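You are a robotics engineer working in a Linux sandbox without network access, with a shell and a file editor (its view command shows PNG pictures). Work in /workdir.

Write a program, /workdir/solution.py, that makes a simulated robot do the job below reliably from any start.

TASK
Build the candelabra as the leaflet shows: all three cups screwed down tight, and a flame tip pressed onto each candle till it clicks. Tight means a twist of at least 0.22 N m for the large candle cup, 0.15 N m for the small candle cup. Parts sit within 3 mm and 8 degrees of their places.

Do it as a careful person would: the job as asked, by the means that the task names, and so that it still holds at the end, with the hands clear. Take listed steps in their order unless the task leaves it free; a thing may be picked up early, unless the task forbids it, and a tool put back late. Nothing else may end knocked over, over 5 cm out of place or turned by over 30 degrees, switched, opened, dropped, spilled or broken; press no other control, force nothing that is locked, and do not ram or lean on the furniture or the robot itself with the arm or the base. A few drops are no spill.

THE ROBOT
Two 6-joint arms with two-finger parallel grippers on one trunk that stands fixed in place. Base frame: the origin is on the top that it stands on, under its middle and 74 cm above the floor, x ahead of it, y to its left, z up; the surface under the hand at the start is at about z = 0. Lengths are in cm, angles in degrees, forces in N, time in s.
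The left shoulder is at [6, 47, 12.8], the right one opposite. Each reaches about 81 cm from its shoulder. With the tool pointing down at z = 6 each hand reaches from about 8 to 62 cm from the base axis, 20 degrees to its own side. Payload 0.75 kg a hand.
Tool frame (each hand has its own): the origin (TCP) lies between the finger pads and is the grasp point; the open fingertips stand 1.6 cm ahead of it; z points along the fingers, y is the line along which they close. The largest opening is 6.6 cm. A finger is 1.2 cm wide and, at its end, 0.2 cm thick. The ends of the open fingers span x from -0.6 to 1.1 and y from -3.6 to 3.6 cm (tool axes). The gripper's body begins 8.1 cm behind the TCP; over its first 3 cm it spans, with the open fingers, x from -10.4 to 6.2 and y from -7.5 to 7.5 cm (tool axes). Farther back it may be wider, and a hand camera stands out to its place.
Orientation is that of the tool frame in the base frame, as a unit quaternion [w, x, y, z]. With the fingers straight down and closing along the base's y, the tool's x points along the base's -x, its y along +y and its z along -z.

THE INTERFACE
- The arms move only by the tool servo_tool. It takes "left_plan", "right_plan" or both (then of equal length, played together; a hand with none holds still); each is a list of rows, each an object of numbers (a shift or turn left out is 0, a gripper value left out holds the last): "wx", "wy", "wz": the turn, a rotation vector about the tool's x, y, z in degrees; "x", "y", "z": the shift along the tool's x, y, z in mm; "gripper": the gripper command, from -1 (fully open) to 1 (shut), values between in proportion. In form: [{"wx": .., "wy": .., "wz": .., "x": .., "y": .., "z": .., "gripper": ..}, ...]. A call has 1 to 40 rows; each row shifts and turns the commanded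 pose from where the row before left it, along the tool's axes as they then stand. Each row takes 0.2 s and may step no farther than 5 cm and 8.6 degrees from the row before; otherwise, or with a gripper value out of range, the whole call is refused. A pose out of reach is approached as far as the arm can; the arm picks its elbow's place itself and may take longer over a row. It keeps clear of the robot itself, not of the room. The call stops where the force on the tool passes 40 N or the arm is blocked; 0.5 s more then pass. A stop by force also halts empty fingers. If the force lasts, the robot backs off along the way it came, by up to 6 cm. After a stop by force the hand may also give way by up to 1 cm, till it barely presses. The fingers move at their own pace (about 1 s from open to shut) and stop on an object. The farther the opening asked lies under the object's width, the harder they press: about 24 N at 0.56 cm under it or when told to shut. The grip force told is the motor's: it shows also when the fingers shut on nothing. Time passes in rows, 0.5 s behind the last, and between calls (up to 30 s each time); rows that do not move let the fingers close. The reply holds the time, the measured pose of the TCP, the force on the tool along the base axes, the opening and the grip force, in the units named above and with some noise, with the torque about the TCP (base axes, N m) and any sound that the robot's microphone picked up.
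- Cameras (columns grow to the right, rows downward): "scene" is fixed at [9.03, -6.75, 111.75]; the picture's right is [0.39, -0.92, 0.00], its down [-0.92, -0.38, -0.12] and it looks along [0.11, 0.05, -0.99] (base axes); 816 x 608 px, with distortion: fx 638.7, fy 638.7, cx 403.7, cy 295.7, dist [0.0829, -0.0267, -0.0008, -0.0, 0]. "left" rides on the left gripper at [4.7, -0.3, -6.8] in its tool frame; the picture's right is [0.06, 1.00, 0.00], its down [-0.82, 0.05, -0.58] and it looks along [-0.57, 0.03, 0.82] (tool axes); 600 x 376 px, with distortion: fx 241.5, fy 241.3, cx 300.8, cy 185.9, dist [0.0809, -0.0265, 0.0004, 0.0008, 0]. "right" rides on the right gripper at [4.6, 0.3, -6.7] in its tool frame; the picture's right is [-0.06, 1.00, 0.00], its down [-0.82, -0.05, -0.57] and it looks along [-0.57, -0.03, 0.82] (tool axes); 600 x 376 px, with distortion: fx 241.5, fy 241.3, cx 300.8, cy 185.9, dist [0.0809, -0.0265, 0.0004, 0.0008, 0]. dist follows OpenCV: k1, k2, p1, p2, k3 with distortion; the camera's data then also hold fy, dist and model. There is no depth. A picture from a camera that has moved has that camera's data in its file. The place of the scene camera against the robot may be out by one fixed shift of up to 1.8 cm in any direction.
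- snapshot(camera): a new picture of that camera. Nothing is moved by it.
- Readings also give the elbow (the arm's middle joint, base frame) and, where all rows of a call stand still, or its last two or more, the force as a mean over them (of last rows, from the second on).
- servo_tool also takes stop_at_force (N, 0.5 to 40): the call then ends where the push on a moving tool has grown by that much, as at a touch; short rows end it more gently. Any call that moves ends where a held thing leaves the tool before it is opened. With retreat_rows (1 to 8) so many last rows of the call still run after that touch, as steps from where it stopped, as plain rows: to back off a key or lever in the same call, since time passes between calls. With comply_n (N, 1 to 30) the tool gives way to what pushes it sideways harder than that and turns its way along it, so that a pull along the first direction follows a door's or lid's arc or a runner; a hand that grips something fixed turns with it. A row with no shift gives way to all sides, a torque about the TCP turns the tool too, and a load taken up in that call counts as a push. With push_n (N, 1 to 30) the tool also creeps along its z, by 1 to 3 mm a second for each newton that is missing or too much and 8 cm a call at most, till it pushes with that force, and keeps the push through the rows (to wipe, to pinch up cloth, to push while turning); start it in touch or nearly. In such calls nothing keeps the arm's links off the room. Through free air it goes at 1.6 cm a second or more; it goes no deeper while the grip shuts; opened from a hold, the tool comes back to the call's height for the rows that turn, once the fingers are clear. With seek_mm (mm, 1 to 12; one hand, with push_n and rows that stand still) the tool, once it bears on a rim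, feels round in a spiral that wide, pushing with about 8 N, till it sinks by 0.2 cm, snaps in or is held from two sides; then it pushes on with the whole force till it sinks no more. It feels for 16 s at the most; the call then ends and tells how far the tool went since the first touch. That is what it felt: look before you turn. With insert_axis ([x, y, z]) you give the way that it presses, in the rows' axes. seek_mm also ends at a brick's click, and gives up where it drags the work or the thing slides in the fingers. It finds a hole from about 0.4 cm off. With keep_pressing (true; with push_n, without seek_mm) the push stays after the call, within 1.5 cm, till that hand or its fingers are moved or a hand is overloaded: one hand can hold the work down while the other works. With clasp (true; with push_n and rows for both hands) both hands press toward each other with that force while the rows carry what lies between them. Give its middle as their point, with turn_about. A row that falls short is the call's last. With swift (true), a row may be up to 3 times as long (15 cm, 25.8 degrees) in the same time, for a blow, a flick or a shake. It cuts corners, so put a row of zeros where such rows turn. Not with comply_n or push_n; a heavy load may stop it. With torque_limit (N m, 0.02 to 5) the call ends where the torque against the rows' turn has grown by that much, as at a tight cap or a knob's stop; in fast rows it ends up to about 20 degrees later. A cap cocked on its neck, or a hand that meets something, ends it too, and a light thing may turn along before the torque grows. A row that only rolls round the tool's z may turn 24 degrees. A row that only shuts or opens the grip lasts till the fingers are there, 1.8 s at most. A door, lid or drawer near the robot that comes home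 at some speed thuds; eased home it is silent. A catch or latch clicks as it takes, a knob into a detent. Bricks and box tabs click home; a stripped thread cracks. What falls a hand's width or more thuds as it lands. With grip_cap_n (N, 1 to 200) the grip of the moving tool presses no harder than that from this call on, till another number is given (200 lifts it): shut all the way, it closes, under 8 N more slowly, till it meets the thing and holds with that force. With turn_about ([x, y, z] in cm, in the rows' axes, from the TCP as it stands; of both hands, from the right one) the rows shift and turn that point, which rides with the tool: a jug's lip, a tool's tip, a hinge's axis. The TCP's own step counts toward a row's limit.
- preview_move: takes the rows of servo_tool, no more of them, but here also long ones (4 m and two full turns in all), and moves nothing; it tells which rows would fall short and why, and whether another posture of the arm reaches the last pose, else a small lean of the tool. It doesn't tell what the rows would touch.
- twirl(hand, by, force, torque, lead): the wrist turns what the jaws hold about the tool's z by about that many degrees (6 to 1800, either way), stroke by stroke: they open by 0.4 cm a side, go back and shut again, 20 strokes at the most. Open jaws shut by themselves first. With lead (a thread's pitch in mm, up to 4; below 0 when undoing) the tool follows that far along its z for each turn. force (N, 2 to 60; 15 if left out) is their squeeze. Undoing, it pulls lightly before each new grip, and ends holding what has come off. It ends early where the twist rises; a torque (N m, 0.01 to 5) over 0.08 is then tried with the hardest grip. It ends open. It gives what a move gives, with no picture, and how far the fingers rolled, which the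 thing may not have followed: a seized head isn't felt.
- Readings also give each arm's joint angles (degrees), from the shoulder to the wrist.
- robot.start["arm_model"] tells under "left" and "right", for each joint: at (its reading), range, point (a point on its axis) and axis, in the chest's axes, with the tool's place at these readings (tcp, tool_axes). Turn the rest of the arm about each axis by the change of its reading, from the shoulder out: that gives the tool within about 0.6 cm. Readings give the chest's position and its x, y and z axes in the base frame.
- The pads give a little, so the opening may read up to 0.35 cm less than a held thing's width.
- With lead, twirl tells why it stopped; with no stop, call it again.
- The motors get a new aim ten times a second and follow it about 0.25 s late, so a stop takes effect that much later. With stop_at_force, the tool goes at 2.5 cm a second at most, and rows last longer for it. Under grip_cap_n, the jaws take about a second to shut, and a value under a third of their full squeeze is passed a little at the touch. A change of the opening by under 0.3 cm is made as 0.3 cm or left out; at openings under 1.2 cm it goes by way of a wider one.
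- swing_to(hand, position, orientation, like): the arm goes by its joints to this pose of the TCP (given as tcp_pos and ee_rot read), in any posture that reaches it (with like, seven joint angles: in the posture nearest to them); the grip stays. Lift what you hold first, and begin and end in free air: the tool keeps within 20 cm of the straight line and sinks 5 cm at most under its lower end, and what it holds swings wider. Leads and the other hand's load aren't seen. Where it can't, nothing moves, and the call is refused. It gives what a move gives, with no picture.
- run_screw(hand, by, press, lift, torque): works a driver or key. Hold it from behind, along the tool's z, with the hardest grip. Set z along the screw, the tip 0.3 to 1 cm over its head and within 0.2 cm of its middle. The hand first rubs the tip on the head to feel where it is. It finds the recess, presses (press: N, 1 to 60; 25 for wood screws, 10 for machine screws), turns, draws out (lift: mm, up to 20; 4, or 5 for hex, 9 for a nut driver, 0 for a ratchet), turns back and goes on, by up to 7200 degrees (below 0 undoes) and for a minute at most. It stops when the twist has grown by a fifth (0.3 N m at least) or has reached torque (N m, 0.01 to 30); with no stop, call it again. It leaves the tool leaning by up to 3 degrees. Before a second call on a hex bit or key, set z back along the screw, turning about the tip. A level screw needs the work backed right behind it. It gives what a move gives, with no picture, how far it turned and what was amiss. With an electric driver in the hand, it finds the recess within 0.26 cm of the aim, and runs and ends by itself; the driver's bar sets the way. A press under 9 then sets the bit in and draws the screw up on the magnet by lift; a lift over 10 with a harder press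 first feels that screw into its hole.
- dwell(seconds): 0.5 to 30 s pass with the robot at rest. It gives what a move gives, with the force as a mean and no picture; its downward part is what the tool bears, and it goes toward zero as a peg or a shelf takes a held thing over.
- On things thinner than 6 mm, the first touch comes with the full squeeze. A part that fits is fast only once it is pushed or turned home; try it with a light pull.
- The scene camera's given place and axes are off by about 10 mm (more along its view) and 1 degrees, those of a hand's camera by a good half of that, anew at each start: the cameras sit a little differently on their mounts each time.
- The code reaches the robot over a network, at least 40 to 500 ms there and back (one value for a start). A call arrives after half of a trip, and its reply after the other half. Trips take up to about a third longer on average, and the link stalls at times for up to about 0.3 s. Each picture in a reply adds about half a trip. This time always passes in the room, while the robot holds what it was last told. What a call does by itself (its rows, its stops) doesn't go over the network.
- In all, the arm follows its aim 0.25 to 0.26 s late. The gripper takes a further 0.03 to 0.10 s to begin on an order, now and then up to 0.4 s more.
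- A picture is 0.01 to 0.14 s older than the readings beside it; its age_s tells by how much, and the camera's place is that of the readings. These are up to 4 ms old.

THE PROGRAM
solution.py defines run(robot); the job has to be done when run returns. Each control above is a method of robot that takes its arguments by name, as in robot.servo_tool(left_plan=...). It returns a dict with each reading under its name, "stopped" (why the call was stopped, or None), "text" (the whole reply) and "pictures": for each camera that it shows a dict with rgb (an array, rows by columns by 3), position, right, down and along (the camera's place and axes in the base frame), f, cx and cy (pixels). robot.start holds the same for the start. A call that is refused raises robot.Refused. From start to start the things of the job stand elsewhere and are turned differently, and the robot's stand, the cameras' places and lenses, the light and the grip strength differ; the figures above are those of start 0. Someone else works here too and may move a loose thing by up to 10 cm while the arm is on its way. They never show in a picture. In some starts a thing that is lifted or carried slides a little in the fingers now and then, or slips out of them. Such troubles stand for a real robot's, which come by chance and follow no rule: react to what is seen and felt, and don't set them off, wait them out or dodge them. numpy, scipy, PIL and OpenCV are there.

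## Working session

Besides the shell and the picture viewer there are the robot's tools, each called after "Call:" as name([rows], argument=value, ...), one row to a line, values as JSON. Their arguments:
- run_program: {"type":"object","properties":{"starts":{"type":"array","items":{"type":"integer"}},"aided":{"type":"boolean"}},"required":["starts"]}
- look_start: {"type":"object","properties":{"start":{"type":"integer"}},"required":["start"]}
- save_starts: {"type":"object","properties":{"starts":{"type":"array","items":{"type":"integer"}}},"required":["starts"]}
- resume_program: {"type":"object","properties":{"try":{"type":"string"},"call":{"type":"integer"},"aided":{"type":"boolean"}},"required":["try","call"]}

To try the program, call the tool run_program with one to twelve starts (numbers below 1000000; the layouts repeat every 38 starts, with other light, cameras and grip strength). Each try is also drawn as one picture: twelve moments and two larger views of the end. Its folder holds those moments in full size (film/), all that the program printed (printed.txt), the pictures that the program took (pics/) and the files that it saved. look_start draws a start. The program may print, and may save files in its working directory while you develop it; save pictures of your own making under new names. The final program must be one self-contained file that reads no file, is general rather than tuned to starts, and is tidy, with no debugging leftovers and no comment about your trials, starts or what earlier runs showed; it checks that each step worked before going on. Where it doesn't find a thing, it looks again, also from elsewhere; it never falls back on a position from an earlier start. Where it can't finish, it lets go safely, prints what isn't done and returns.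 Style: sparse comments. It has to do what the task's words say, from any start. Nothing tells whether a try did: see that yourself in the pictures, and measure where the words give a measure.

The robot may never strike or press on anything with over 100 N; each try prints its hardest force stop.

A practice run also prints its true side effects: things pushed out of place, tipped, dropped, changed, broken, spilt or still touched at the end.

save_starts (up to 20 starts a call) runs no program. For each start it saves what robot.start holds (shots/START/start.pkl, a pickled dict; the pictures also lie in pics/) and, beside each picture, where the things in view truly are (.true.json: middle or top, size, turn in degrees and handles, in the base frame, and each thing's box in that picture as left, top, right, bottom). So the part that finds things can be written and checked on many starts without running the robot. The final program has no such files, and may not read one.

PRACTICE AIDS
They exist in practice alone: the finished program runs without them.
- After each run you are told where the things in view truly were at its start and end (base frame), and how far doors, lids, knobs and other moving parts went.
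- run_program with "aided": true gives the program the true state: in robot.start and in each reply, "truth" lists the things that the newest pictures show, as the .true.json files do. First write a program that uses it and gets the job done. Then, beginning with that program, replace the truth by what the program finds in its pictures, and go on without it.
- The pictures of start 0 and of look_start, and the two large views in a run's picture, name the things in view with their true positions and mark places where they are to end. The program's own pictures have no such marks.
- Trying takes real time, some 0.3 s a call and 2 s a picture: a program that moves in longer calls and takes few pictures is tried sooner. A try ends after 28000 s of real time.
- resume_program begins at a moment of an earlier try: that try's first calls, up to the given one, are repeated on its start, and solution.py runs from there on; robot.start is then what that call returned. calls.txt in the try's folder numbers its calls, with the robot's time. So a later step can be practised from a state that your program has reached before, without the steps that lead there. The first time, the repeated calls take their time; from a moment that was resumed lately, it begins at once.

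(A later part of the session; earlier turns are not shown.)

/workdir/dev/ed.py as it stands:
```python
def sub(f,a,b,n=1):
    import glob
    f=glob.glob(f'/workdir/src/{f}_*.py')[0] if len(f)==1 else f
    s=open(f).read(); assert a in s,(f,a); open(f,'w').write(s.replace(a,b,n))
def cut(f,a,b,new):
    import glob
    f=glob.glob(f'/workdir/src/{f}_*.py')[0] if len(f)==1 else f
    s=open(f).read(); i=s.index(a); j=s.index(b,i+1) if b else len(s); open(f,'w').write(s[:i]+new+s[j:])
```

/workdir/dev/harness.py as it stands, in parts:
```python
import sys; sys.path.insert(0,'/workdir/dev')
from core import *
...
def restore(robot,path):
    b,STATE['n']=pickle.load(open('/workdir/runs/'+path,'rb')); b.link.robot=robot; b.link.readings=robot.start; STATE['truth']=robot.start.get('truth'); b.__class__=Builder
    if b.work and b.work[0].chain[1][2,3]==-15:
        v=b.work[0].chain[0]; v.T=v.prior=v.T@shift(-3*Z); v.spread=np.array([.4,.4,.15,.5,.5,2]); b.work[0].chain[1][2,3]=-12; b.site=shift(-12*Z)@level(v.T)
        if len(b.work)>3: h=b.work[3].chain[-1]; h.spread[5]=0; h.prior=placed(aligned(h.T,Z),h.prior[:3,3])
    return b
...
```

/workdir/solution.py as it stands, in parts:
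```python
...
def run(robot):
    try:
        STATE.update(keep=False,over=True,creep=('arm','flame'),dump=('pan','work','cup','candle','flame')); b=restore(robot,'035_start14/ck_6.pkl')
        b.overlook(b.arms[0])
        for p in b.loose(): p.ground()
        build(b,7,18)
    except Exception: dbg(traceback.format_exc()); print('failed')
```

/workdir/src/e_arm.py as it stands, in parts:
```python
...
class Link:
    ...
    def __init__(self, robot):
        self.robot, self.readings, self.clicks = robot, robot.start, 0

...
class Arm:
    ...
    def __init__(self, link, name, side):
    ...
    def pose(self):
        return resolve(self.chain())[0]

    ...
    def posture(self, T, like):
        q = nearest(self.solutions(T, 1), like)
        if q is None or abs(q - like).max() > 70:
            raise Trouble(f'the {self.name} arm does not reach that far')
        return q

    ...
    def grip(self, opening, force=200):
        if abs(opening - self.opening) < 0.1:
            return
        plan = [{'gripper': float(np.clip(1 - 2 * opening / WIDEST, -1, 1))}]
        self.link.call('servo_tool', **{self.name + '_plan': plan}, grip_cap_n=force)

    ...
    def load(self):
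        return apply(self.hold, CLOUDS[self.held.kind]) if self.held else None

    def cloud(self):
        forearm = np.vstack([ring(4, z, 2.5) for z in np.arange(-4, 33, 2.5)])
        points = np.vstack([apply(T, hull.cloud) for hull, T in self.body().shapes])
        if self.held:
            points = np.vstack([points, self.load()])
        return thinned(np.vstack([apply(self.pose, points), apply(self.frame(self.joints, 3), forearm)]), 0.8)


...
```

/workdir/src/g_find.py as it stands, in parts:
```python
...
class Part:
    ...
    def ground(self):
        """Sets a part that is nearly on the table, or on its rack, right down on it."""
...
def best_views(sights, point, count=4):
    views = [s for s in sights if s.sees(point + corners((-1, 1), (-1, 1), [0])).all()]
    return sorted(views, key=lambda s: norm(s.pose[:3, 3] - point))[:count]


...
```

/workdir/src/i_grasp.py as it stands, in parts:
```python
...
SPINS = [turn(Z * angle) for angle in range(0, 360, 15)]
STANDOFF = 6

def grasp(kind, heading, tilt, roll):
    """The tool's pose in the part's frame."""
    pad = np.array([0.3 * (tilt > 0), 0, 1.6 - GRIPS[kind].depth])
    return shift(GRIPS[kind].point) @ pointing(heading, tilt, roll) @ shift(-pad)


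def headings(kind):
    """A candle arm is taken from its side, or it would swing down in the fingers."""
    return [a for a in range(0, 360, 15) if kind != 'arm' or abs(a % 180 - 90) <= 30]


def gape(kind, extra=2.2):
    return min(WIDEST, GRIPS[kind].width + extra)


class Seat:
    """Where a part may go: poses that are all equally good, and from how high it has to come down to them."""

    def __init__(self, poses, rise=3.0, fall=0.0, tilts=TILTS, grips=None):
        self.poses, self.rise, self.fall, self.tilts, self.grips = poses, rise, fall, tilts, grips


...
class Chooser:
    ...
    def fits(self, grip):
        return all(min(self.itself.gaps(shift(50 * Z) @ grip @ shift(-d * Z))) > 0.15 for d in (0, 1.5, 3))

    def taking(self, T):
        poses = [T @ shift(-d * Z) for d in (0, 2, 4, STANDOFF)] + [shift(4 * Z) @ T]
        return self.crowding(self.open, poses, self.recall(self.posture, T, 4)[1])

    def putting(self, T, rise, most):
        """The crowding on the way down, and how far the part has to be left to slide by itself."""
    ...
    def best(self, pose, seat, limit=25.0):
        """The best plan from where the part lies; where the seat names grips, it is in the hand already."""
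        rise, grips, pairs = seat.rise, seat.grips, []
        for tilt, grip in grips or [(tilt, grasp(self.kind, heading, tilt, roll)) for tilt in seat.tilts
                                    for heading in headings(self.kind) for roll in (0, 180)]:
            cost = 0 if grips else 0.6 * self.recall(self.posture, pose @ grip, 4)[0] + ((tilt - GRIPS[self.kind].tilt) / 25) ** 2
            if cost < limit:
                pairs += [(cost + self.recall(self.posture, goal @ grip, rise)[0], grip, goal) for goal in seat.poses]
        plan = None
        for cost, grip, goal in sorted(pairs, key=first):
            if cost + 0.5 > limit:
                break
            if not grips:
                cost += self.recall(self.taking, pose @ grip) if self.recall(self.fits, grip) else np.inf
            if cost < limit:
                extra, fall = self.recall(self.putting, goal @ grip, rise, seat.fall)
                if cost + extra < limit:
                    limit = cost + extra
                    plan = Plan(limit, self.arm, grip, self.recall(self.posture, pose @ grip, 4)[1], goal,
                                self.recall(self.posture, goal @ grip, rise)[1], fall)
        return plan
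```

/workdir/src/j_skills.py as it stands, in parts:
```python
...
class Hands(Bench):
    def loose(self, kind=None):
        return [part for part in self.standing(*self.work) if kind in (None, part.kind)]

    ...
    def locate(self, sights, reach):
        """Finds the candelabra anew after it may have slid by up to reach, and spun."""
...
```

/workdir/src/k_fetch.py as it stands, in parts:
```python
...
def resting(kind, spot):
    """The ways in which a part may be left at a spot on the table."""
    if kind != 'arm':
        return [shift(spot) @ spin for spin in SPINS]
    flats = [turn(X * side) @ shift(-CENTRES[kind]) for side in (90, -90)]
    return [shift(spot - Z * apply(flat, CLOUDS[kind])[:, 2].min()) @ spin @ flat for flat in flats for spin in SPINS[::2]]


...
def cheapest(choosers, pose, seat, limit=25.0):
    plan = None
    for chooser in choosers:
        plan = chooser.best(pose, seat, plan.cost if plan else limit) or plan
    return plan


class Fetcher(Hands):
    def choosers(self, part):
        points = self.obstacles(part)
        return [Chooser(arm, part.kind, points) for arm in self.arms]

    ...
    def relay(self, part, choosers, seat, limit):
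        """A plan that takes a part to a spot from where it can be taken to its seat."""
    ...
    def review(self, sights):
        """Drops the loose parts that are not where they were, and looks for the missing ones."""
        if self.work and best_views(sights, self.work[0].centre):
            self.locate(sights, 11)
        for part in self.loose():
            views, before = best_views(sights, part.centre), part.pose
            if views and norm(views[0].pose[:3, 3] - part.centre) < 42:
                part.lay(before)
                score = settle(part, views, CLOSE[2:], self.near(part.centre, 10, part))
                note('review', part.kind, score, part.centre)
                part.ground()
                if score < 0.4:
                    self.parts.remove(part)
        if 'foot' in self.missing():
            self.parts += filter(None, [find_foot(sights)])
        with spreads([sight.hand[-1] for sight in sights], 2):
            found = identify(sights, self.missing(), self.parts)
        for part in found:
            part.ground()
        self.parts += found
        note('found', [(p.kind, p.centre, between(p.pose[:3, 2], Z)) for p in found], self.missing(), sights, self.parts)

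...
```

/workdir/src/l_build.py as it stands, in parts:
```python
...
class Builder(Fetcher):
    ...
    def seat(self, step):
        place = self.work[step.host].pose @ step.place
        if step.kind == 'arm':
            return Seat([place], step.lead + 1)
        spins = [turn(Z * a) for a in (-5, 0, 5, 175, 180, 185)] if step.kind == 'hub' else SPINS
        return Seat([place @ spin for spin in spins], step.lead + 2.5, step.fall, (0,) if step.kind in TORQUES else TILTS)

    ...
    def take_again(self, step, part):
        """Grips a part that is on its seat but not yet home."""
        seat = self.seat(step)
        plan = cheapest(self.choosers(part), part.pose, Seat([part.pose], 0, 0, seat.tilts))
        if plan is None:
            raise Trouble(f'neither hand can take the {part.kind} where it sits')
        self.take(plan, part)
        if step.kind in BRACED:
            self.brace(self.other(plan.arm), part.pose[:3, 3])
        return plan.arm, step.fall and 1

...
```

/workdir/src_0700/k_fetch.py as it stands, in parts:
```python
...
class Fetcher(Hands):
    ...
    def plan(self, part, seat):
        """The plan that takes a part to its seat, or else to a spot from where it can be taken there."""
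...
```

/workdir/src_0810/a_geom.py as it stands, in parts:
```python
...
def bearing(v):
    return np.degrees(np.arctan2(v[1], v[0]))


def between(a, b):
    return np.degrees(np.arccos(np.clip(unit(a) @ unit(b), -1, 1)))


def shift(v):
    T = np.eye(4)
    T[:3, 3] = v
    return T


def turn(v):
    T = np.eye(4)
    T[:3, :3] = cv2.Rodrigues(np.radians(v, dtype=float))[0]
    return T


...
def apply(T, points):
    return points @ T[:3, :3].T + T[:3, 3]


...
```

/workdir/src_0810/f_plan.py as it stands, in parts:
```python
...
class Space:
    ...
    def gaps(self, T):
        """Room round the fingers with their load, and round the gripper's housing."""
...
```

View /workdir/shots/14/pics/000_scene.png

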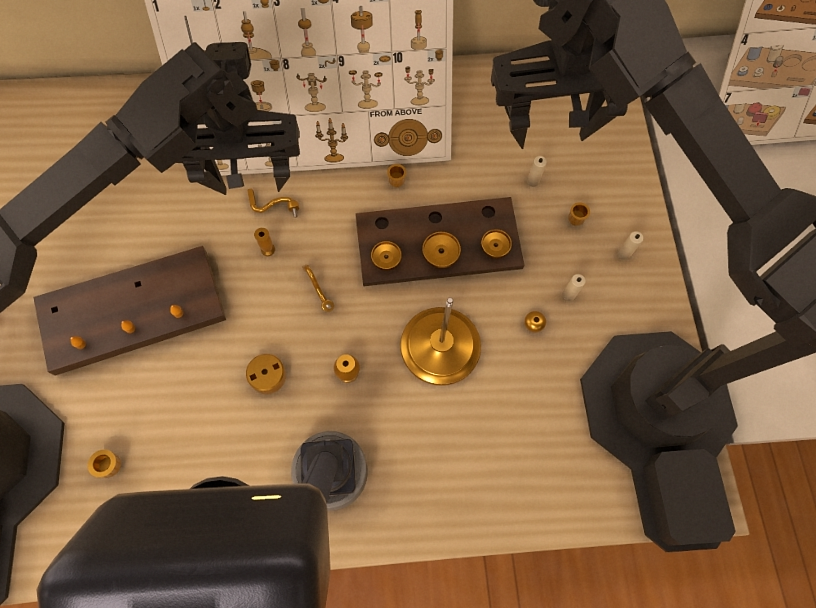

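```bash
cd /workdir; cat > /tmp/z.py <<'E'
import sys,os; sys.path.insert(0,'/workdir/dev'); os.chdir('/tmp')
from harness import *
class R: start={}
b=restore(R,'039_start14/ck_7.pkl'); b.link.readings=pickle.load(open('/workdir/runs/039_start14/ck_7.pkl','rb'))[0].link.readings
for p in b.loose(): p.ground()
p=b.loose('arm')[0]; ch=b.choosers(p); 
print('first arm at',b.work[7].centre)
for k in (6,7):
  seat=b.seat(STEPS[k]); print('seat',k,seat.poses[0][:3,3],bearing(seat.poses[0][:3,0]))
  if k==6: b.parts.remove(b.work[7]); ch=b.choosers(p); b.parts.append(b.work[7])
  else: ch=b.choosers(p)
  for c in ch:
    for tilt in TILTS:
        row=[]
        for h in headings('arm'):
          for roll in (0,180):
            g=grasp('arm',h,tilt,roll); T=seat.poses[0]@g
            s,q=c.posture(T,seat.rise)
            if s<20:
                s2,q2=c.posture(p.pose@g,4)
                row.append(f'{h}/{roll}: put {s:.1f}+{c.putting(T,seat.rise,0)[0]:.1f} fit {int(c.fits(g))} pick {s2:.1f}+{c.taking(p.pose@g) if q2 is not None else 99:.1f}')
        if row: print(c.arm.name,tilt,' | '.join(row))
E
python3 /tmp/z.py
```

```text
first arm at [25.15  7.16 13.55]
seat 6 [22.16  8.79 10.32] -29.24516779887758
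left 0 60/0: put 0.0+1.6 fit 1 pick 0.1+inf | 60/180: put 0.0+1.5 fit 1 pick 5.3+inf | 75/0: put 0.0+1.5 fit 1 pick 0.1+inf | 75/180: put 0.0+1.4 fit 1 pick 5.3+inf | 90/0: put 0.0+1.4 fit 1 pick 0.1+inf | 90/180: put 0.0+1.4 fit 1 pick 0.1+inf | 105/0: put 0.0+1.4 fit 1 pick 0.1+inf | 105/180: put 0.0+1.4 fit 1 pick 0.1+inf | 120/0: put 0.0+1.5 fit 1 pick 0.1+inf | 120/180: put 0.0+1.6 fit 1 pick 0.1+inf | 240/0: put 0.0+1.5 fit 1 pick 5.3+inf | 240/180: put 0.0+1.6 fit 1 pick 0.1+inf | 255/0: put 0.0+1.4 fit 1 pick 5.3+inf | 255/180: put 0.0+1.5 fit 1 pick 0.1+inf | 270/0: put 0.0+1.4 fit 1 pick 0.1+inf | 270/180: put 0.0+1.4 fit 1 pick 0.1+inf | 285/0: put 0.0+1.4 fit 1 pick 0.1+inf | 285/180: put 0.0+1.4 fit 1 pick 0.1+inf | 300/0: put 0.0+1.6 fit 1 pick 0.1+inf | 300/180: put 0.0+1.5 fit 1 pick 0.1+inf
left 15 60/0: put 0.0+inf fit 1 pick 0.1+inf | 60/180: put 0.0+inf fit 1 pick 5.3+inf | 75/0: put 0.2+inf fit 1 pick 0.1+inf | 75/180: put 0.2+inf fit 1 pick 1.0+inf | 90/0: put 0.9+1.6 fit 1 pick 0.2+inf | 90/180: put 1.1+1.6 fit 1 pick 0.2+inf | 105/0: put 2.3+1.1 fit 1 pick 0.2+inf | 105/180: put 2.9+1.2 fit 1 pick 0.2+inf | 240/0: put 0.0+0.8 fit 1 pick inf+99.0 | 240/180: put 0.0+0.8 fit 1 pick inf+99.0 | 255/0: put 0.0+1.2 fit 1 pick inf+99.0 | 255/180: put 0.0+1.2 fit 1 pick inf+99.0 | 270/0: put 0.0+1.6 fit 1 pick inf+99.0 | 270/180: put 0.0+1.6 fit 1 pick inf+99.0 | 285/0: put 0.0+inf fit 1 pick inf+99.0 | 285/180: put 0.0+inf fit 1 pick inf+99.0 | 300/0: put 0.0+inf fit 1 pick 3.6+inf | 300/180: put 0.0+inf fit 1 pick inf+99.0
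left 25 60/0: put 0.1+inf fit 1 pick 0.1+inf | 60/180: put 0.1+inf fit 1 pick 5.2+inf | 75/0: put 0.8+inf fit 1 pick 0.2+inf | 75/180: put 0.9+inf fit 1 pick 0.5+inf | 240/0: put 0.0+0.6 fit 1 pick inf+99.0 | 240/180: put 0.0+0.5 fit 1 pick inf+99.0 | 255/0: put 0.1+0.9 fit 1 pick inf+99.0 | 255/180: put 0.1+0.8 fit 1 pick inf+99.0 | 270/0: put 0.0+1.4 fit 1 pick inf+99.0 | 270/180: put 0.0+1.5 fit 1 pick inf+99.0 | 285/0: put 0.0+inf fit 1 pick inf+99.0 | 285/180: put 0.0+inf fit 1 pick inf+99.0 | 300/0: put 0.0+inf fit 1 pick inf+99.0 | 300/180: put 0.0+inf fit 1 pick inf+99.0
left 35 60/0: put 0.1+inf fit 1 pick 0.1+inf | 60/180: put 0.1+inf fit 1 pick 5.4+inf | 75/0: put 2.2+inf fit 1 pick 0.3+inf | 75/180: put 2.3+inf fit 1 pick 0.3+inf | 240/0: put 0.1+0.5 fit 1 pick inf+99.0 | 240/180: put 0.1+0.4 fit 1 pick inf+99.0 | 255/0: put 0.1+0.6 fit 1 pick inf+99.0 | 255/180: put 0.1+0.6 fit 1 pick inf+99.0 | 270/0: put 0.1+1.2 fit 1 pick inf+99.0 | 270/180: put 0.1+1.1 fit 1 pick inf+99.0 | 285/0: put 0.1+inf fit 1 pick inf+99.0 | 285/180: put 0.1+inf fit 1 pick inf+99.0 | 300/0: put 0.1+inf fit 1 pick inf+99.0 | 300/180: put 0.1+inf fit 1 pick inf+99.0
left 45 60/0: put 0.2+inf fit 1 pick 3.8+inf | 60/180: put 0.2+inf fit 1 pick 10.8+inf | 240/0: put 0.2+0.4 fit 1 pick inf+99.0 | 240/180: put 0.2+0.4 fit 1 pick inf+99.0 | 255/0: put 0.2+0.5 fit 1 pick inf+99.0 | 255/180: put 0.2+0.5 fit 1 pick inf+99.0 | 270/0: put 0.2+0.8 fit 1 pick inf+99.0 | 270/180: put 0.2+0.7 fit 1 pick inf+99.0 | 285/0: put 0.2+inf fit 1 pick inf+99.0 | 285/180: put 0.2+inf fit 1 pick inf+99.0 | 300/0: put 0.2+inf fit 1 pick inf+99.0 | 300/180: put 0.2+inf fit 1 pick inf+99.0
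left 55 60/0: put 0.4+inf fit 1 pick inf+99.0 | 60/180: put 0.4+inf fit 1 pick inf+99.0 | 240/0: put 0.2+0.3 fit 1 pick inf+99.0 | 240/180: put 0.2+0.3 fit 1 pick inf+99.0 | 255/0: put 0.3+0.4 fit 1 pick inf+99.0 | 255/180: put 0.3+0.4 fit 1 pick inf+99.0 | 270/0: put 0.3+0.6 fit 1 pick inf+99.0 | 270/180: put 0.4+0.6 fit 1 pick inf+99.0 | 285/0: put 0.4+1.2 fit 1 pick inf+99.0 | 285/180: put 0.4+1.1 fit 1 pick inf+99.0 | 300/0: put 0.5+inf fit 1 pick inf+99.0 | 300/180: put 0.5+inf fit 1 pick inf+99.0
left 65 60/0: put 0.7+inf fit 1 pick 6.1+inf | 60/180: put 0.7+inf fit 1 pick 3.7+inf | 240/0: put 0.3+0.3 fit 1 pick inf+99.0 | 240/180: put 0.3+0.4 fit 1 pick inf+99.0 | 255/0: put 0.4+0.4 fit 1 pick inf+99.0 | 255/180: put 0.4+0.4 fit 1 pick inf+99.0 | 270/0: put 0.5+0.5 fit 1 pick inf+99.0 | 270/180: put 0.5+0.5 fit 1 pick inf+99.0 | 285/0: put 0.7+1.0 fit 1 pick inf+99.0 | 285/180: put 0.7+1.0 fit 1 pick inf+99.0 | 300/0: put 0.9+inf fit 1 pick inf+99.0 | 300/180: put 0.9+inf fit 1 pick inf+99.0
left 80 60/0: put 1.3+2.1 fit 1 pick 3.2+inf | 60/180: put 1.3+2.2 fit 1 pick 1.9+inf | 240/0: put 0.6+0.5 fit 1 pick inf+99.0 | 240/180: put 0.6+0.5 fit 1 pick inf+99.0 | 255/0: put 0.6+0.3 fit 1 pick inf+99.0 | 255/180: put 0.6+0.4 fit 1 pick inf+99.0 | 270/0: put 0.7+0.4 fit 1 pick inf+99.0 | 270/180: put 0.7+0.5 fit 1 pick inf+99.0 | 285/0: put 1.0+0.7 fit 1 pick inf+99.0 | 285/180: put 1.0+0.7 fit 1 pick inf+99.0 | 300/0: put 1.4+2.1 fit 1 pick inf+99.0 | 300/180: put 1.4+2.1 fit 1 pick inf+99.0
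right 15 60/0: put 1.5+inf fit 1 pick 1.1+1.9 | 60/180: put 1.1+inf fit 1 pick 0.1+inf | 75/0: put 0.9+inf fit 1 pick 5.1+inf | 75/180: put 0.6+inf fit 1 pick 0.1+inf | 90/0: put 0.7+1.6 fit 1 pick 5.0+inf | 90/180: put 1.3+1.6 fit 1 pick 0.1+inf | 105/0: put 0.7+1.1 fit 1 pick 0.4+inf | 120/0: put 0.9+0.8 fit 1 pick 0.2+inf | 120/180: put 0.6+0.8 fit 1 pick 0.2+inf
right 25 60/0: put 0.1+inf fit 1 pick 5.5+inf | 60/180: put 0.1+inf fit 1 pick 0.1+inf | 75/0: put 0.0+inf fit 1 pick 5.3+inf | 75/180: put 0.0+inf fit 1 pick 0.1+inf | 90/0: put 0.0+1.4 fit 1 pick 5.0+inf | 90/180: put 0.7+1.5 fit 1 pick 0.2+inf | 105/0: put 0.0+0.9 fit 1 pick 0.5+inf | 120/0: put 0.0+0.6 fit 1 pick 0.3+inf | 120/180: put 0.0+0.5 fit 1 pick 0.3+inf
right 35 60/0: put 0.1+inf fit 1 pick inf+99.0 | 60/180: put 0.1+inf fit 1 pick 1.8+inf | 75/0: put 0.1+inf fit 1 pick inf+99.0 | 75/180: put 0.1+inf fit 1 pick 1.1+inf | 90/0: put 0.0+1.1 fit 1 pick 1.3+inf | 90/180: put 0.4+1.1 fit 1 pick 0.4+inf | 105/0: put 0.0+0.6 fit 1 pick 0.6+inf | 105/180: put 1.3+0.6 fit 1 pick 0.2+inf | 120/0: put 0.0+0.5 fit 1 pick 0.3+inf | 120/180: put 0.0+0.4 fit 1 pick 0.3+inf
right 45 60/0: put 0.2+inf fit 1 pick inf+99.0 | 60/180: put 0.2+inf fit 1 pick inf+99.0 | 75/0: put 0.2+inf fit 1 pick inf+99.0 | 75/180: put 0.2+inf fit 1 pick inf+99.0 | 90/0: put 0.2+0.8 fit 1 pick inf+99.0 | 90/180: put 0.3+0.7 fit 1 pick inf+99.0 | 105/0: put 0.2+0.5 fit 1 pick 1.0+inf | 105/180: put 0.5+0.5 fit 1 pick 1.2+inf | 120/0: put 0.1+0.4 fit 1 pick 0.4+inf | 120/180: put 0.1+0.4 fit 1 pick 0.4+inf
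right 55 60/0: put 0.4+inf fit 1 pick inf+99.0 | 60/180: put 0.4+inf fit 1 pick inf+99.0 | 75/0: put 0.4+1.2 fit 1 pick inf+99.0 | 75/180: put 0.4+1.1 fit 1 pick inf+99.0 | 90/0: put 4.6+0.6 fit 1 pick inf+99.0 | 90/180: put 5.1+0.6 fit 1 pick inf+99.0 | 105/0: put 4.9+0.4 fit 1 pick inf+99.0 | 105/180: put 5.4+0.4 fit 1 pick inf+99.0 | 120/0: put 0.4+0.3 fit 1 pick 1.3+inf | 120/180: put 0.4+0.3 fit 1 pick 1.6+inf
right 65 60/0: put 0.7+inf fit 1 pick inf+99.0 | 60/180: put 0.7+inf fit 1 pick inf+99.0 | 75/0: put 0.9+1.0 fit 1 pick inf+99.0 | 75/180: put 1.0+1.0 fit 1 pick inf+99.0 | 90/0: put 6.9+0.5 fit 1 pick inf+99.0 | 90/180: put 6.7+0.5 fit 1 pick inf+99.0 | 105/0: put 7.3+0.4 fit 1 pick inf+99.0 | 105/180: put 7.1+0.4 fit 1 pick inf+99.0 | 120/0: put 0.9+0.3 fit 1 pick inf+99.0 | 120/180: put 0.9+0.3 fit 1 pick inf+99.0
right 80 60/0: put 1.1+2.1 fit 1 pick inf+99.0 | 60/180: put 1.1+2.2 fit 1 pick inf+99.0 | 75/0: put 1.6+0.7 fit 1 pick inf+99.0 | 75/180: put 1.7+0.7 fit 1 pick inf+99.0 | 90/0: put 3.0+0.4 fit 1 pick inf+99.0 | 90/180: put 2.8+0.4 fit 1 pick inf+99.0 | 105/0: put 2.8+0.3 fit 1 pick inf+99.0 | 105/180: put 2.6+0.4 fit 1 pick inf+99.0 | 120/0: put 1.5+0.3 fit 1 pick inf+99.0 | 120/180: put 1.6+0.5 fit 1 pick inf+99.0
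seat 7 [19.08 10.51 10.27] 150.7548322011224
left 0 60/0: put 0.0+1.5 fit 1 pick 0.1+inf | 60/180: put 0.0+1.4 fit 1 pick 5.3+inf | 75/0: put 0.0+1.4 fit 1 pick 0.1+inf | 75/180: put 0.0+1.4 fit 1 pick 5.3+inf | 90/0: put 0.0+1.4 fit 1 pick 0.1+inf | 90/180: put 0.0+1.4 fit 1 pick 0.1+inf | 105/0: put 0.0+1.4 fit 1 pick 0.1+inf | 105/180: put 0.0+1.4 fit 1 pick 0.1+inf | 120/0: put 0.0+1.5 fit 1 pick 0.1+inf | 120/180: put 1.2+1.5 fit 1 pick 0.1+inf | 240/0: put 0.0+1.4 fit 1 pick 5.3+inf | 240/180: put 0.0+1.5 fit 1 pick 0.1+inf | 255/0: put 0.0+1.4 fit 1 pick 5.3+inf | 255/180: put 0.0+1.4 fit 1 pick 0.1+inf | 270/0: put 0.0+1.4 fit 1 pick 0.1+inf | 270/180: put 0.0+1.4 fit 1 pick 0.1+inf | 285/0: put 0.0+1.4 fit 1 pick 0.1+inf | 285/180: put 0.0+1.4 fit 1 pick 0.1+inf | 300/0: put 1.2+1.5 fit 1 pick 0.1+inf | 300/180: put 0.0+1.5 fit 1 pick 0.1+inf
left 15 60/0: put 0.0+inf fit 1 pick 0.1+inf | 60/180: put 0.0+inf fit 1 pick 5.3+inf | 75/0: put 0.0+inf fit 1 pick 0.1+inf | 75/180: put 0.0+inf fit 1 pick 1.0+inf | 90/0: put 0.0+1.5 fit 1 pick 0.2+inf | 90/180: put 0.0+1.6 fit 1 pick 0.2+inf | 105/0: put 0.0+1.1 fit 1 pick 0.2+inf | 105/180: put 0.0+1.1 fit 1 pick 0.2+inf | 120/0: put 0.0+0.8 fit 1 pick 0.2+inf | 120/180: put 0.8+0.7 fit 1 pick 0.2+inf | 240/0: put 0.0+0.8 fit 1 pick inf+99.0 | 240/180: put 0.0+1.1 fit 1 pick inf+99.0 | 255/0: put 0.0+1.1 fit 1 pick inf+99.0 | 255/180: put 0.0+1.5 fit 1 pick inf+99.0 | 270/0: put 0.0+1.5 fit 1 pick inf+99.0 | 270/180: put 0.0+1.5 fit 1 pick inf+99.0 | 285/0: put 0.1+inf fit 1 pick inf+99.0 | 285/180: put 0.0+inf fit 1 pick inf+99.0 | 300/180: put 0.0+inf fit 1 pick inf+99.0
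left 25 60/0: put 0.1+inf fit 1 pick 0.1+inf | 60/180: put 0.1+inf fit 1 pick 5.2+inf | 75/0: put 0.1+inf fit 1 pick 0.2+inf | 75/180: put 0.1+inf fit 1 pick 0.5+inf | 90/0: put 0.0+1.4 fit 1 pick 0.3+inf | 90/180: put 0.0+1.4 fit 1 pick 0.3+inf | 105/0: put 0.0+0.8 fit 1 pick 0.3+inf | 105/180: put 0.0+0.8 fit 1 pick 0.3+inf | 120/0: put 0.0+0.5 fit 1 pick 0.3+inf | 120/180: put 0.4+0.5 fit 1 pick 0.3+inf | 240/0: put 0.1+1.3 fit 1 pick inf+99.0 | 240/180: put 0.1+inf fit 1 pick inf+99.0 | 255/0: put 0.0+1.0 fit 1 pick inf+99.0 | 255/180: put 0.0+inf fit 1 pick inf+99.0 | 270/0: put 0.1+1.4 fit 1 pick inf+99.0 | 270/180: put 0.1+inf fit 1 pick inf+99.0 | 285/0: put 0.5+inf fit 1 pick inf+99.0 | 285/180: put 0.4+inf fit 1 pick inf+99.0 | 300/180: put 0.6+inf fit 1 pick inf+99.0
left 35 60/0: put 0.1+inf fit 1 pick 0.1+inf | 60/180: put 0.1+inf fit 1 pick 5.4+inf | 75/0: put 0.1+inf fit 1 pick 0.3+inf | 75/180: put 0.1+inf fit 1 pick 0.3+inf | 90/0: put 0.1+1.1 fit 1 pick 0.5+inf | 90/180: put 0.1+1.0 fit 1 pick 0.5+inf | 105/0: put 0.1+0.6 fit 1 pick 0.5+inf | 105/180: put 0.1+0.6 fit 1 pick 0.5+inf | 120/0: put 0.0+0.4 fit 1 pick 0.5+inf | 120/180: put 0.0+0.4 fit 1 pick 0.5+inf | 240/0: put 0.1+inf fit 1 pick inf+99.0 | 240/180: put 0.1+inf fit 1 pick inf+99.0 | 255/0: put 0.3+inf fit 1 pick inf+99.0 | 255/180: put 0.3+inf fit 1 pick inf+99.0 | 270/0: put 1.0+inf fit 1 pick inf+99.0 | 270/180: put 1.0+inf fit 1 pick inf+99.0
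left 45 60/0: put 0.2+inf fit 1 pick 3.8+inf | 60/180: put 0.2+inf fit 1 pick 10.8+inf | 75/0: put 0.2+inf fit 1 pick 1.8+inf | 75/180: put 0.2+inf fit 1 pick 2.0+inf | 90/0: put 0.2+0.8 fit 1 pick 0.9+inf | 90/180: put 0.3+0.7 fit 1 pick 0.9+inf | 105/0: put 0.2+0.5 fit 1 pick 0.9+inf | 105/180: put 0.2+0.4 fit 1 pick 0.9+inf | 120/0: put 0.1+0.4 fit 1 pick 0.7+inf | 120/180: put 0.2+0.4 fit 1 pick 0.8+inf | 240/0: put 0.3+inf fit 1 pick inf+99.0 | 240/180: put 0.3+inf fit 1 pick inf+99.0 | 255/0: put 1.1+inf fit 1 pick inf+99.0 | 255/180: put 1.1+inf fit 1 pick inf+99.0
left 55 60/0: put 0.3+inf fit 1 pick inf+99.0 | 60/180: put 0.3+inf fit 1 pick inf+99.0 | 75/0: put 0.3+1.2 fit 1 pick 4.1+inf | 75/180: put 0.3+1.1 fit 1 pick 4.1+inf | 90/0: put 0.4+0.6 fit 1 pick 1.5+inf | 90/180: put 0.4+0.6 fit 1 pick 1.6+inf | 105/0: put 0.5+0.4 fit 1 pick 1.2+inf | 105/180: put 0.5+0.4 fit 1 pick 1.3+inf | 120/0: put 1.6+0.3 fit 1 pick 1.0+inf | 120/180: put 1.6+0.4 fit 1 pick 1.0+inf | 240/0: put 0.7+inf fit 1 pick inf+99.0 | 240/180: put 0.7+inf fit 1 pick inf+99.0
left 65 60/0: put 0.4+inf fit 1 pick 6.1+inf | 60/180: put 0.4+inf fit 1 pick 3.7+inf | 75/0: put 0.5+0.9 fit 1 pick 3.4+inf | 75/180: put 0.5+1.0 fit 1 pick 3.2+inf | 90/0: put 0.6+0.5 fit 1 pick 2.1+inf | 90/180: put 0.6+0.5 fit 1 pick 2.2+inf | 105/0: put 0.8+0.4 fit 1 pick 1.6+inf | 105/180: put 0.8+0.4 fit 1 pick 1.6+inf | 120/0: put 1.7+0.5 fit 1 pick 1.3+inf | 120/180: put 1.7+0.6 fit 1 pick 1.3+inf | 240/0: put 1.4+inf fit 1 pick inf+99.0 | 240/180: put 1.3+inf fit 1 pick inf+99.0
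left 80 60/0: put 0.5+inf fit 1 pick 3.2+inf | 60/180: put 0.5+2.2 fit 1 pick 1.9+inf | 75/0: put 0.6+0.7 fit 1 pick 3.0+inf | 75/180: put 0.6+1.1 fit 1 pick 3.0+inf | 90/0: put 0.8+0.4 fit 1 pick 3.0+inf | 90/180: put 0.8+0.8 fit 1 pick 3.0+inf | 105/0: put 1.2+0.4 fit 1 pick 2.1+inf | 105/180: put 1.2+0.5 fit 1 pick 2.1+inf | 120/0: put 2.6+inf fit 1 pick 1.6+inf | 120/180: put 2.7+inf fit 1 pick 1.6+inf
right 25 255/0: put 2.9+inf fit 1 pick 9.2+inf | 255/180: put 2.0+inf fit 1 pick inf+99.0 | 270/0: put 1.2+1.4 fit 1 pick 7.0+inf | 270/180: put 0.8+inf fit 1 pick 7.4+inf | 285/0: put 0.7+inf fit 1 pick 2.2+inf | 285/180: put 1.2+inf fit 1 pick 2.3+inf | 300/0: put 0.7+inf fit 1 pick 0.1+inf
right 35 240/0: put 2.0+inf fit 1 pick 4.9+inf | 240/180: put 1.6+inf fit 1 pick 4.7+inf | 255/0: put 0.4+inf fit 1 pick 9.7+inf | 255/180: put 0.2+inf fit 1 pick 11.5+inf | 270/0: put 0.1+inf fit 1 pick 6.6+inf | 270/180: put 0.1+inf fit 1 pick 6.3+inf | 285/0: put 0.0+inf fit 1 pick 1.8+inf | 285/180: put 0.5+inf fit 1 pick 1.8+inf | 300/0: put 0.0+inf fit 1 pick 0.1+inf
right 45 240/0: put 0.6+inf fit 1 pick 3.0+inf | 240/180: put 0.5+inf fit 1 pick 3.0+inf | 255/0: put 0.2+inf fit 1 pick 3.4+inf | 255/180: put 0.2+inf fit 1 pick 3.1+inf | 270/0: put 0.1+inf fit 1 pick 2.6+inf | 270/180: put 0.1+inf fit 1 pick 1.9+inf | 285/0: put 0.0+inf fit 1 pick 0.6+inf | 285/180: put 0.1+inf fit 1 pick 0.6+inf | 300/0: put 0.0+inf fit 1 pick 0.3+inf | 300/180: put 0.8+inf fit 1 pick 0.3+inf
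right 55 240/0: put 0.4+inf fit 1 pick 3.0+inf | 240/180: put 0.3+inf fit 1 pick 3.2+inf | 255/0: put 0.4+inf fit 1 pick 3.1+inf | 255/180: put 0.4+inf fit 1 pick 2.1+inf | 270/0: put 0.3+inf fit 1 pick 3.4+inf | 270/180: put 0.4+inf fit 1 pick 1.3+inf | 285/0: put 3.1+1.2 fit 1 pick 0.7+inf | 285/180: put 3.5+1.4 fit 1 pick 0.7+inf | 300/0: put 3.4+inf fit 1 pick 0.4+inf | 300/180: put 3.9+inf fit 1 pick 0.4+inf
right 65 240/0: put 0.5+inf fit 1 pick 3.0+inf | 240/180: put 0.5+inf fit 1 pick 2.9+inf | 255/0: put 0.6+inf fit 1 pick 3.2+inf | 255/180: put 0.6+inf fit 1 pick 1.9+inf | 270/0: put 0.8+inf fit 1 pick 3.5+inf | 270/180: put 0.8+inf fit 1 pick 1.3+inf | 285/0: put 7.1+inf fit 1 pick 1.1+inf | 285/180: put 7.1+inf fit 1 pick 0.8+inf | 300/0: put 7.8+inf fit 1 pick 0.4+inf | 300/180: put 7.8+inf fit 1 pick 0.4+inf
right 80 240/0: put 0.8+inf fit 1 pick 2.8+inf | 240/180: put 0.8+inf fit 1 pick 2.3+inf | 255/0: put 1.1+inf fit 1 pick 3.2+inf | 255/180: put 1.1+inf fit 1 pick 1.7+inf | 270/0: put 1.6+inf fit 1 pick 3.5+inf | 270/180: put 1.6+inf fit 1 pick 1.2+inf | 285/0: put 3.0+inf fit 1 pick 1.7+inf | 285/180: put 2.7+inf fit 1 pick 0.8+inf | 300/0: put 2.8+inf fit 1 pick 0.5+inf | 300/180: put 2.7+2.2 fit 1 pick 0.5+inf
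```

```bash
cd /workdir; cat > /tmp/z.py <<'E'
import sys,os; sys.path.insert(0,'/workdir/dev'); os.chdir('/tmp')
from harness import *
class R: start={}
b=restore(R,'039_start14/ck_7.pkl'); b.link.readings=pickle.load(open('/workdir/runs/039_start14/ck_7.pkl','rb'))[0].link.readings
for p in b.loose(): p.ground()
p=b.loose('arm')[0]; ch=b.choosers(p)
g=apply(p.pose,GRIPS['arm'].point); print(g)
print(b.fixed[norm(b.fixed-g,axis=1)<4])
c=ch[0]
for h,t in ((90,0),(90,35),(120,35),(270,0)):
    T=p.pose@grasp('arm',h,t,0); print(h,t,[np.round(c.open.gaps(T@shift(-d*Z)),2) for d in (0,2,4,6)])
im=np.zeros((80,134),np.uint8); F=b.fixed[b.fixed[:,2]>0]
for x,y,z in F:
    i,j=int(round(x+6)),int(round(y+70))
    if 0<=i<80 and 0<=j<134: im[i,j]=max(im[i,j],min(255,60+z*20))
im=cv2.cvtColor(im,cv2.COLOR_GRAY2BGR)
for q in b.parts:
    for x,y,z in q.cloud(): im[int(round(x+6)),int(round(y+70))]=(0,160,255)
cv2.imwrite('/workdir/v/a.png',cv2.resize(im[::-1,::-1],None,fx=7,fy=7,interpolation=cv2.INTER_NEAREST))
E
python3 /tmp/z.py
```

```text
[24.25 -0.9   1.33]
[]
90 0 [array([0.02, 3.69]), array([1.78, 3.85]), array([3.53, 4.52]), array([5.29, 5.36])]
90 35 [array([-0.19, -0.02]), array([ 1.01, -0.39]), array([-0.12, -0.68]), array([-0.4 , -0.45])]
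120 35 [array([-0.11,  0.08]), array([ 1.05, -0.54]), array([ 2.21, -1.16]), array([ 3.03, -2.02])]
270 0 [array([0.02, 0.95]), array([1.78, 1.85]), array([3.54, 3.33]), array([5.29, 4.41])]
```

View /workdir/v/a.png

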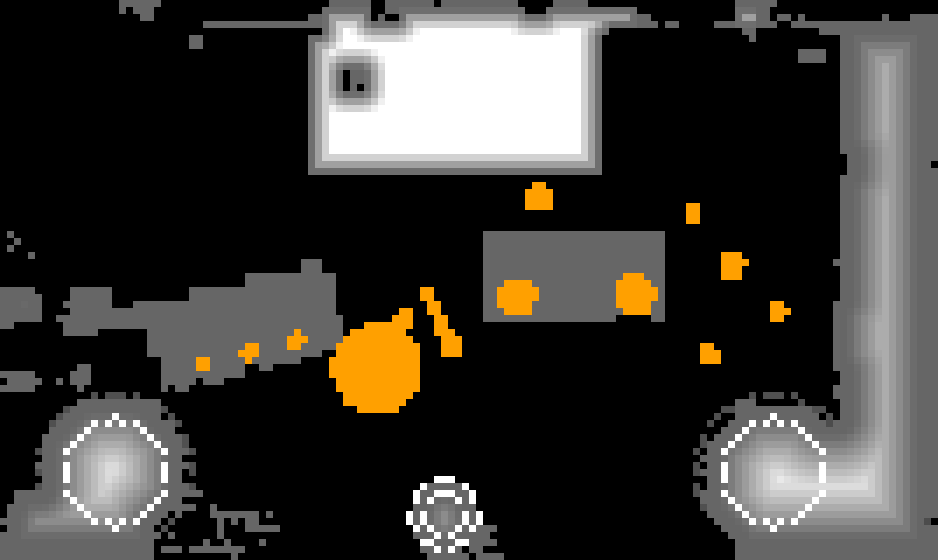

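```bash
cd /workdir; ls -t dev | head -40 | tr '\n' ' '; echo; ls shots/14 shots/14/pics; python3 - <<'E'
import json,glob
for n in range(38):
    T={}
    for f in glob.glob(f'/workdir/shots/{n}/pics/*scene.true.json'):
        d=json.load(open(f)); d=d if isinstance(d,list) else d.get('things',d)
        if n==14: print(d[:1] if isinstance(d,list) else list(d)[:5])
        print(n,[(t.get('tilt'),round(t['centre'][2],1)) for t in d if t['name']=='candle arm'],end=' | ')
E
```

```text
__pycache__ harness.py ed.py core.py t27.py t26.py t25.py t24.py t23.py t22.py show.py t21.py t19.py t20.py t18.py t15.py t17.py t16.py t14.py t13.py replay.py t12.py t11.py t10.py t9.py t8.py t7.py t6.py prof.py kin.py fing.py t4.py t5.py t3.py t2.py t1.py models.py vis.py sheet.py lib.py 
shots/14:
pics
start.pkl

shots/14/pics:
000_left.json
000_left.png
000_left.true.json
000_right.json
000_right.png
000_right.true.json
000_scene.json
000_scene.png
000_scene.true.json
0 [(90, 0.7), (90, 0.7)] | 1 [(90, 0.7), (90, 0.7)] | 2 [(90, 0.7), (90, 0.7)] | 3 [(90, 0.7), (90, 0.7)] | 4 [(90, 0.7), (90, 0.7)] | 5 [(90, 0.7), (90, 0.7)] | 6 [(90, 0.7), (90, 0.7)] | 7 [(90, 0.7), (90, 0.7)] | 8 [(90, 0.7), (90, 0.7)] | 9 [(90, 0.7), (90, 0.7)] | 10 [(29, 1.5), (90, 0.7)] | 11 [(90, 0.7), (90, 0.7)] | 12 [(90, 0.7), (90, 0.7)] | 13 [(90, 0.7), (90, 0.7)] | [{'name': 'candelabra foot', 'centre': [17.0, -17.0, 9.9], 'size': [12.0, 12.0, 19.7], 'yaw': 1.0, 'tilt': 0, 'foot_top_z': [0.0, 19.7], 'box': [400, 297, 481, 385]}]
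14 [(90, 0.7), (29, 1.5)] | 15 [(90, 0.7), (90, 0.7)] | 16 [(90, 0.7), (90, 0.7)] | 17 [(90, 0.7), (90, 0.7)] | 18 [(90, 0.7), (72, 2.7)] | 19 [(90, 0.7), (90, 0.7)] | 20 [(90, 0.7), (90, 0.7)] | 21 [(90, 0.7), (90, 0.7)] | 22 [(90, 0.7), (29, 1.5)] | 23 [(90, 0.7), (29, 1.5)] | 24 [(90, 0.7), (90, 0.7)] | 25 [(90, 0.7), (90, 0.7)] | 26 [(90, 0.7), (90, 0.7)] | 27 [(6, 3.1), (90, 0.7)] | 28 [(90, 0.7), (90, 0.7)] | 29 [(29, 1.5), (90, 0.7)] | 30 [(90, 0.7), (90, 0.7)] | 31 [(90, 0.7), (90, 0.7)] | 32 [(90, 0.7), (12, 3.1)] | 33 [(90, 0.7), (29, 1.5)] | 34 [(90, 0.7), (8, 3.1)] | 35 [(90, 0.7), (90, 0.7)] | 36 [(90, 0.7), (90, 0.7)] | 37 [(29, 1.5), (90, 0.7)] | 
```

```bash
cd /workdir; for f in t21 t22 t23; do echo "== $f"; head -c 1500 dev/$f.py; done; grep -l "Builder" dev/*.py; ls runs/012_start10 runs/011_start1 | head -30
```

```text
== t21
from replay import *
def cached(run):
    f=f'/tmp/cal_{run}.pkl'
    if not os.path.exists(f):
        d,arms,S=load(run,22); parts=calibrate(list(arms.values()),S); H=clutter(S,parts)
        pickle.dump(([(p.kind,p.pose) for p in parts],H,[[v.T for v in a.calibration()] for a in arms.values()]),open(f,'wb'))
    P,H,C=pickle.load(open(f,'rb')); d=pickle.load(open(f'/workdir/runs/{run}/log.pkl','rb'))
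    class R: start=d['start']
    b=Bench(R); b.parts=[Part(*p) for p in P]; [p.ground() for p in b.parts]; b.heights=H; b.fixed=np.vstack([STAND,(GRID+Z*H[:,None])[H>0]])
    for a,c in zip(b.arms,C):
        for v,T in zip(a.calibration(),c): v.T=T; v.spread=np.zeros(6)
        a.adopt_calibration()
    return b
def desc(p):
    if p is None: return '-'
    T=p.pose@p.grip
    return f"{p.arm.name[0]} c{p.cost:.1f} t{between(-p.grip[:3,2],Z):.0f} r{int(p.grip[2,0]>0.01)} f{p.fall:.0f}"
if __name__=='__main__':
  for run in sys.argv[1:] or RUNS:
    b=cached(run); foot=b.parts[0]; F=shift((22,-8,0)); t0=time.time(); print(run)
    def seat(T,*a,**k): return Seat([T@s for s in SPINS],*a,**k)
    steps=[('foot',seat(F)),('vase',seat(F@shift(3*Z),16.7,5)),('bead',seat(F@shift(7.8*Z),11.9,5)),('hub',Seat([F@shift(9.8*Z)@turn(Z*a) for a in(-15,0,15,165,180,195)],9.9,4)),
      ('upper column',seat(F@shift(12.55*Z),7.15)),('large pan',seat(F@shift(18.15*Z),1.55)),('large cup',seat(F@shift(18.7*Z),1,tilts=(0,)))]
    A=[F@turn(Z*a)@shift((SOCKET,0,10.5)) for a in (0,180)]
    steps+== t22
import pickle,numpy as np,sys
np.set_printoptions(precision=2,suppress=True,linewidth=200)
R=np.array(pickle.load(open(f'runs/{sys.argv[1]}/R.pkl','rb')))
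print(np.hypot(R[...,0],R[...,1]).round(1))
for k in map(int,sys.argv[2:]):
    print(np.column_stack([R[k,:,:3],R[k,:,3:9],np.vstack([np.zeros(6),np.diff(R[k,:,9:15],axis=0)])]))
== t23
from core import *
V=pickle.load(open('/workdir/runs/023_start18/views.pkl','rb'))
def load(kind):
    S=[v for v in V if v[0]==kind]; part=Part(kind,S[0][2]); 
    if kind=='large pan': part.chain[0].spread[2]=.15
    return part,[v[1] for v in S]
if __name__=='__main__':
    ims=[]
    for kind in sys.argv[1:]:
        part,SS=load(kind); print(kind,settle(part,SS,CLOSE),part.pose[:3,3])
        ims+=[overlay(s,[part.body()],size=380,pad=8) for s in SS]
    sheet(ims,4)
dev/harness.py
runs/011_start1:
calls.txt
film
film.png
log.pkl
pics
printed.txt
solution.py

runs/012_start10:
calls.txt
film
film.png
log.pkl
pics
printed.txt
solution.py
```

```bash
cd /workdir; cat > /tmp/e.py <<'E'
import sys; sys.path.insert(0,'/workdir/dev')
from ed import *
cut('i','def headings(kind)','def gape(','')
sub('i','def gape(kind, extra=2.2):\n    return min(WIDEST, GRIPS[kind].width + extra)',"def gape(kind, extra=None):\n    return min(WIDEST, GRIPS[kind].width + (extra or (1.4 if kind == 'arm' else 2.2)))")
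sub('i',"""    def __init__(self, poses, rise=3.0, fall=0.0, tilts=TILTS, grips=None):
        self.poses, self.rise, self.fall, self.tilts, self.grips = poses, rise, fall, tilts, grips""",
"""    def __init__(self, poses, rise=3.0, fall=0.0, tilts=TILTS, headings=range(0, 360, 15), grips=None):
        self.poses, self.rise, self.fall = poses, rise, fall
        self.tilts, self.headings, self.grips = tilts, headings, grips""")
sub('i','for heading in headings(self.kind) for','for heading in seat.headings for')
sub('i','STANDOFF = 6','SIDEWAYS = [a for a in range(0, 360, 15) if abs(a % 180 - 90) <= 30]\nSTANDOFF = 6')
sub('l','return Seat([place], step.lead + 1)','return Seat([place], step.lead + 1, headings=SIDEWAYS)')
sub('l','Seat([part.pose], 0, 0, seat.tilts))','Seat([part.pose], 0, 0, seat.tilts, seat.headings))')
sub('k',"flats = [turn(X * side) @ shift(-CENTRES[kind]) for side in (90, -90)]","flats = [turn(v) @ shift(-CENTRES[kind]) for v in (90 * X, -90 * X, 28.5 * Y)]")
sub('k',"""        if self.work and best_views(sights, self.work[0].centre):
            self.locate(sights, 11)""","""        if self.work and best_views(sights, self.work[0].centre):
            with contextlib.suppress(Trouble):
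                self.locate(sights, 11)""")
E
python3 /tmp/e.py; cat > /tmp/z.py <<'E'
import sys,os; sys.path.insert(0,'/workdir/dev'); os.chdir('/tmp')
from harness import *
class R: start={}
b=restore(R,'039_start14/ck_7.pkl'); b.link.readings=pickle.load(open('/workdir/runs/039_start14/ck_7.pkl','rb'))[0].link.readings
for p in b.loose(): p.ground()
t=time.time(); p=b.loose('arm')[0]; ch=b.choosers(p); seat=b.seat(STEPS[7]); plan=cheapest(ch,p.pose,seat); print(plan and (plan.cost,plan.arm.name,between(-plan.grip[:3,2],Z)),time.time()-t)
d=b.relay(p,ch,seat,25); print(d and (d.cost,d.arm.name,d.pose,between(-d.grip[:3,2],Z)),time.time()-t)
E
python3 /tmp/z.py
```

```text
(np.float64(8.414971202843832), 'left', np.float64(0.0)) 1.2475168704986572
(np.float64(3.155051850578789), 'right', array([[ -0.44,  -0.87,  -0.24,  18.29],
       [  0.76,  -0.5 ,   0.41, -23.99],
       [ -0.48,   0.  ,   0.88,   0.24],
       [  0.  ,   0.  ,   0.  ,   1.  ]]), np.float64(45.0)) 89.39518666267395
```

```bash
cd /workdir; cat > /tmp/z.py <<'E'
import sys,os; sys.path.insert(0,'/workdir/dev'); os.chdir('/tmp')
from harness import *
import cProfile,pstats
class R: start={}
b=restore(R,'039_start14/ck_7.pkl'); b.link.readings=pickle.load(open('/workdir/runs/039_start14/ck_7.pkl','rb'))[0].link.readings
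for p in b.loose(): p.ground()
t=time.time(); p=b.loose('arm')[0]; ch=b.choosers(p); seat=b.seat(STEPS[7]); plan=cheapest(ch,p.pose,seat)
cProfile.run('d=b.relay(p,ch,seat,25)','/tmp/prof'); print(d.cost,time.time()-t)
pstats.Stats('/tmp/prof').sort_stats('cumtime').print_stats(22)
E
python3 /tmp/z.py | cut -c1-130 | tail -28
```

```text
   Ordered by: cumulative time
   List reduced from 135 to 22 due to restriction <22>

   ncalls  tottime  percall  cumtime  percall filename:lineno(function)
        1    0.000    0.000   99.601   99.601 {built-in method builtins.exec}
        1    0.000    0.000   99.600   99.600 <string>:1(<module>)
        1    0.002    0.002   99.600   99.600 /workdir/src/k_fetch.py:43(relay)
      316    0.023    0.000   99.579    0.315 /workdir/src/k_fetch.py:19(cheapest)
      632    0.711    0.001   99.556    0.158 /workdir/src/i_grasp.py:90(best)
220044/203464    1.266    0.000   92.676    0.000 /workdir/src/i_grasp.py:49(recall)
    16580    0.135    0.000   46.760    0.003 /workdir/src/i_grasp.py:64(crowding)
    22691    3.991    0.000   46.446    0.002 /workdir/src/f_plan.py:20(gaps)
    16167    0.313    0.000   46.379    0.003 /workdir/src/i_grasp.py:75(taking)
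    98362    1.175    0.000   42.769    0.000 /workdir/src/i_grasp.py:55(posture)
   211369    2.916    0.000   36.305    0.000 /workdir/src/e_arm.py:115(solutions)
  2085598   30.953    0.000   30.953    0.000 {method 'reduce' of 'numpy.ufunc' objects}
   211369    5.457    0.000   30.097    0.000 /workdir/src/e_arm.py:22(backward)
    23846    7.320    0.000   28.658    0.001 /workdir/src/f_plan.py:3(box_distance)
   241839    0.137    0.000   16.118    0.000 {method 'max' of 'numpy.ndarray' objects}
   905562    2.164    0.000   10.914    0.000 /workdir/src/a_geom.py:43(turn)
   188182    2.696    0.000   10.215    0.000 /workdir/src/e_arm.py:15(forward)
   759133    0.447    0.000    8.063    0.000 {method 'all' of 'numpy.ndarray' objects}
```

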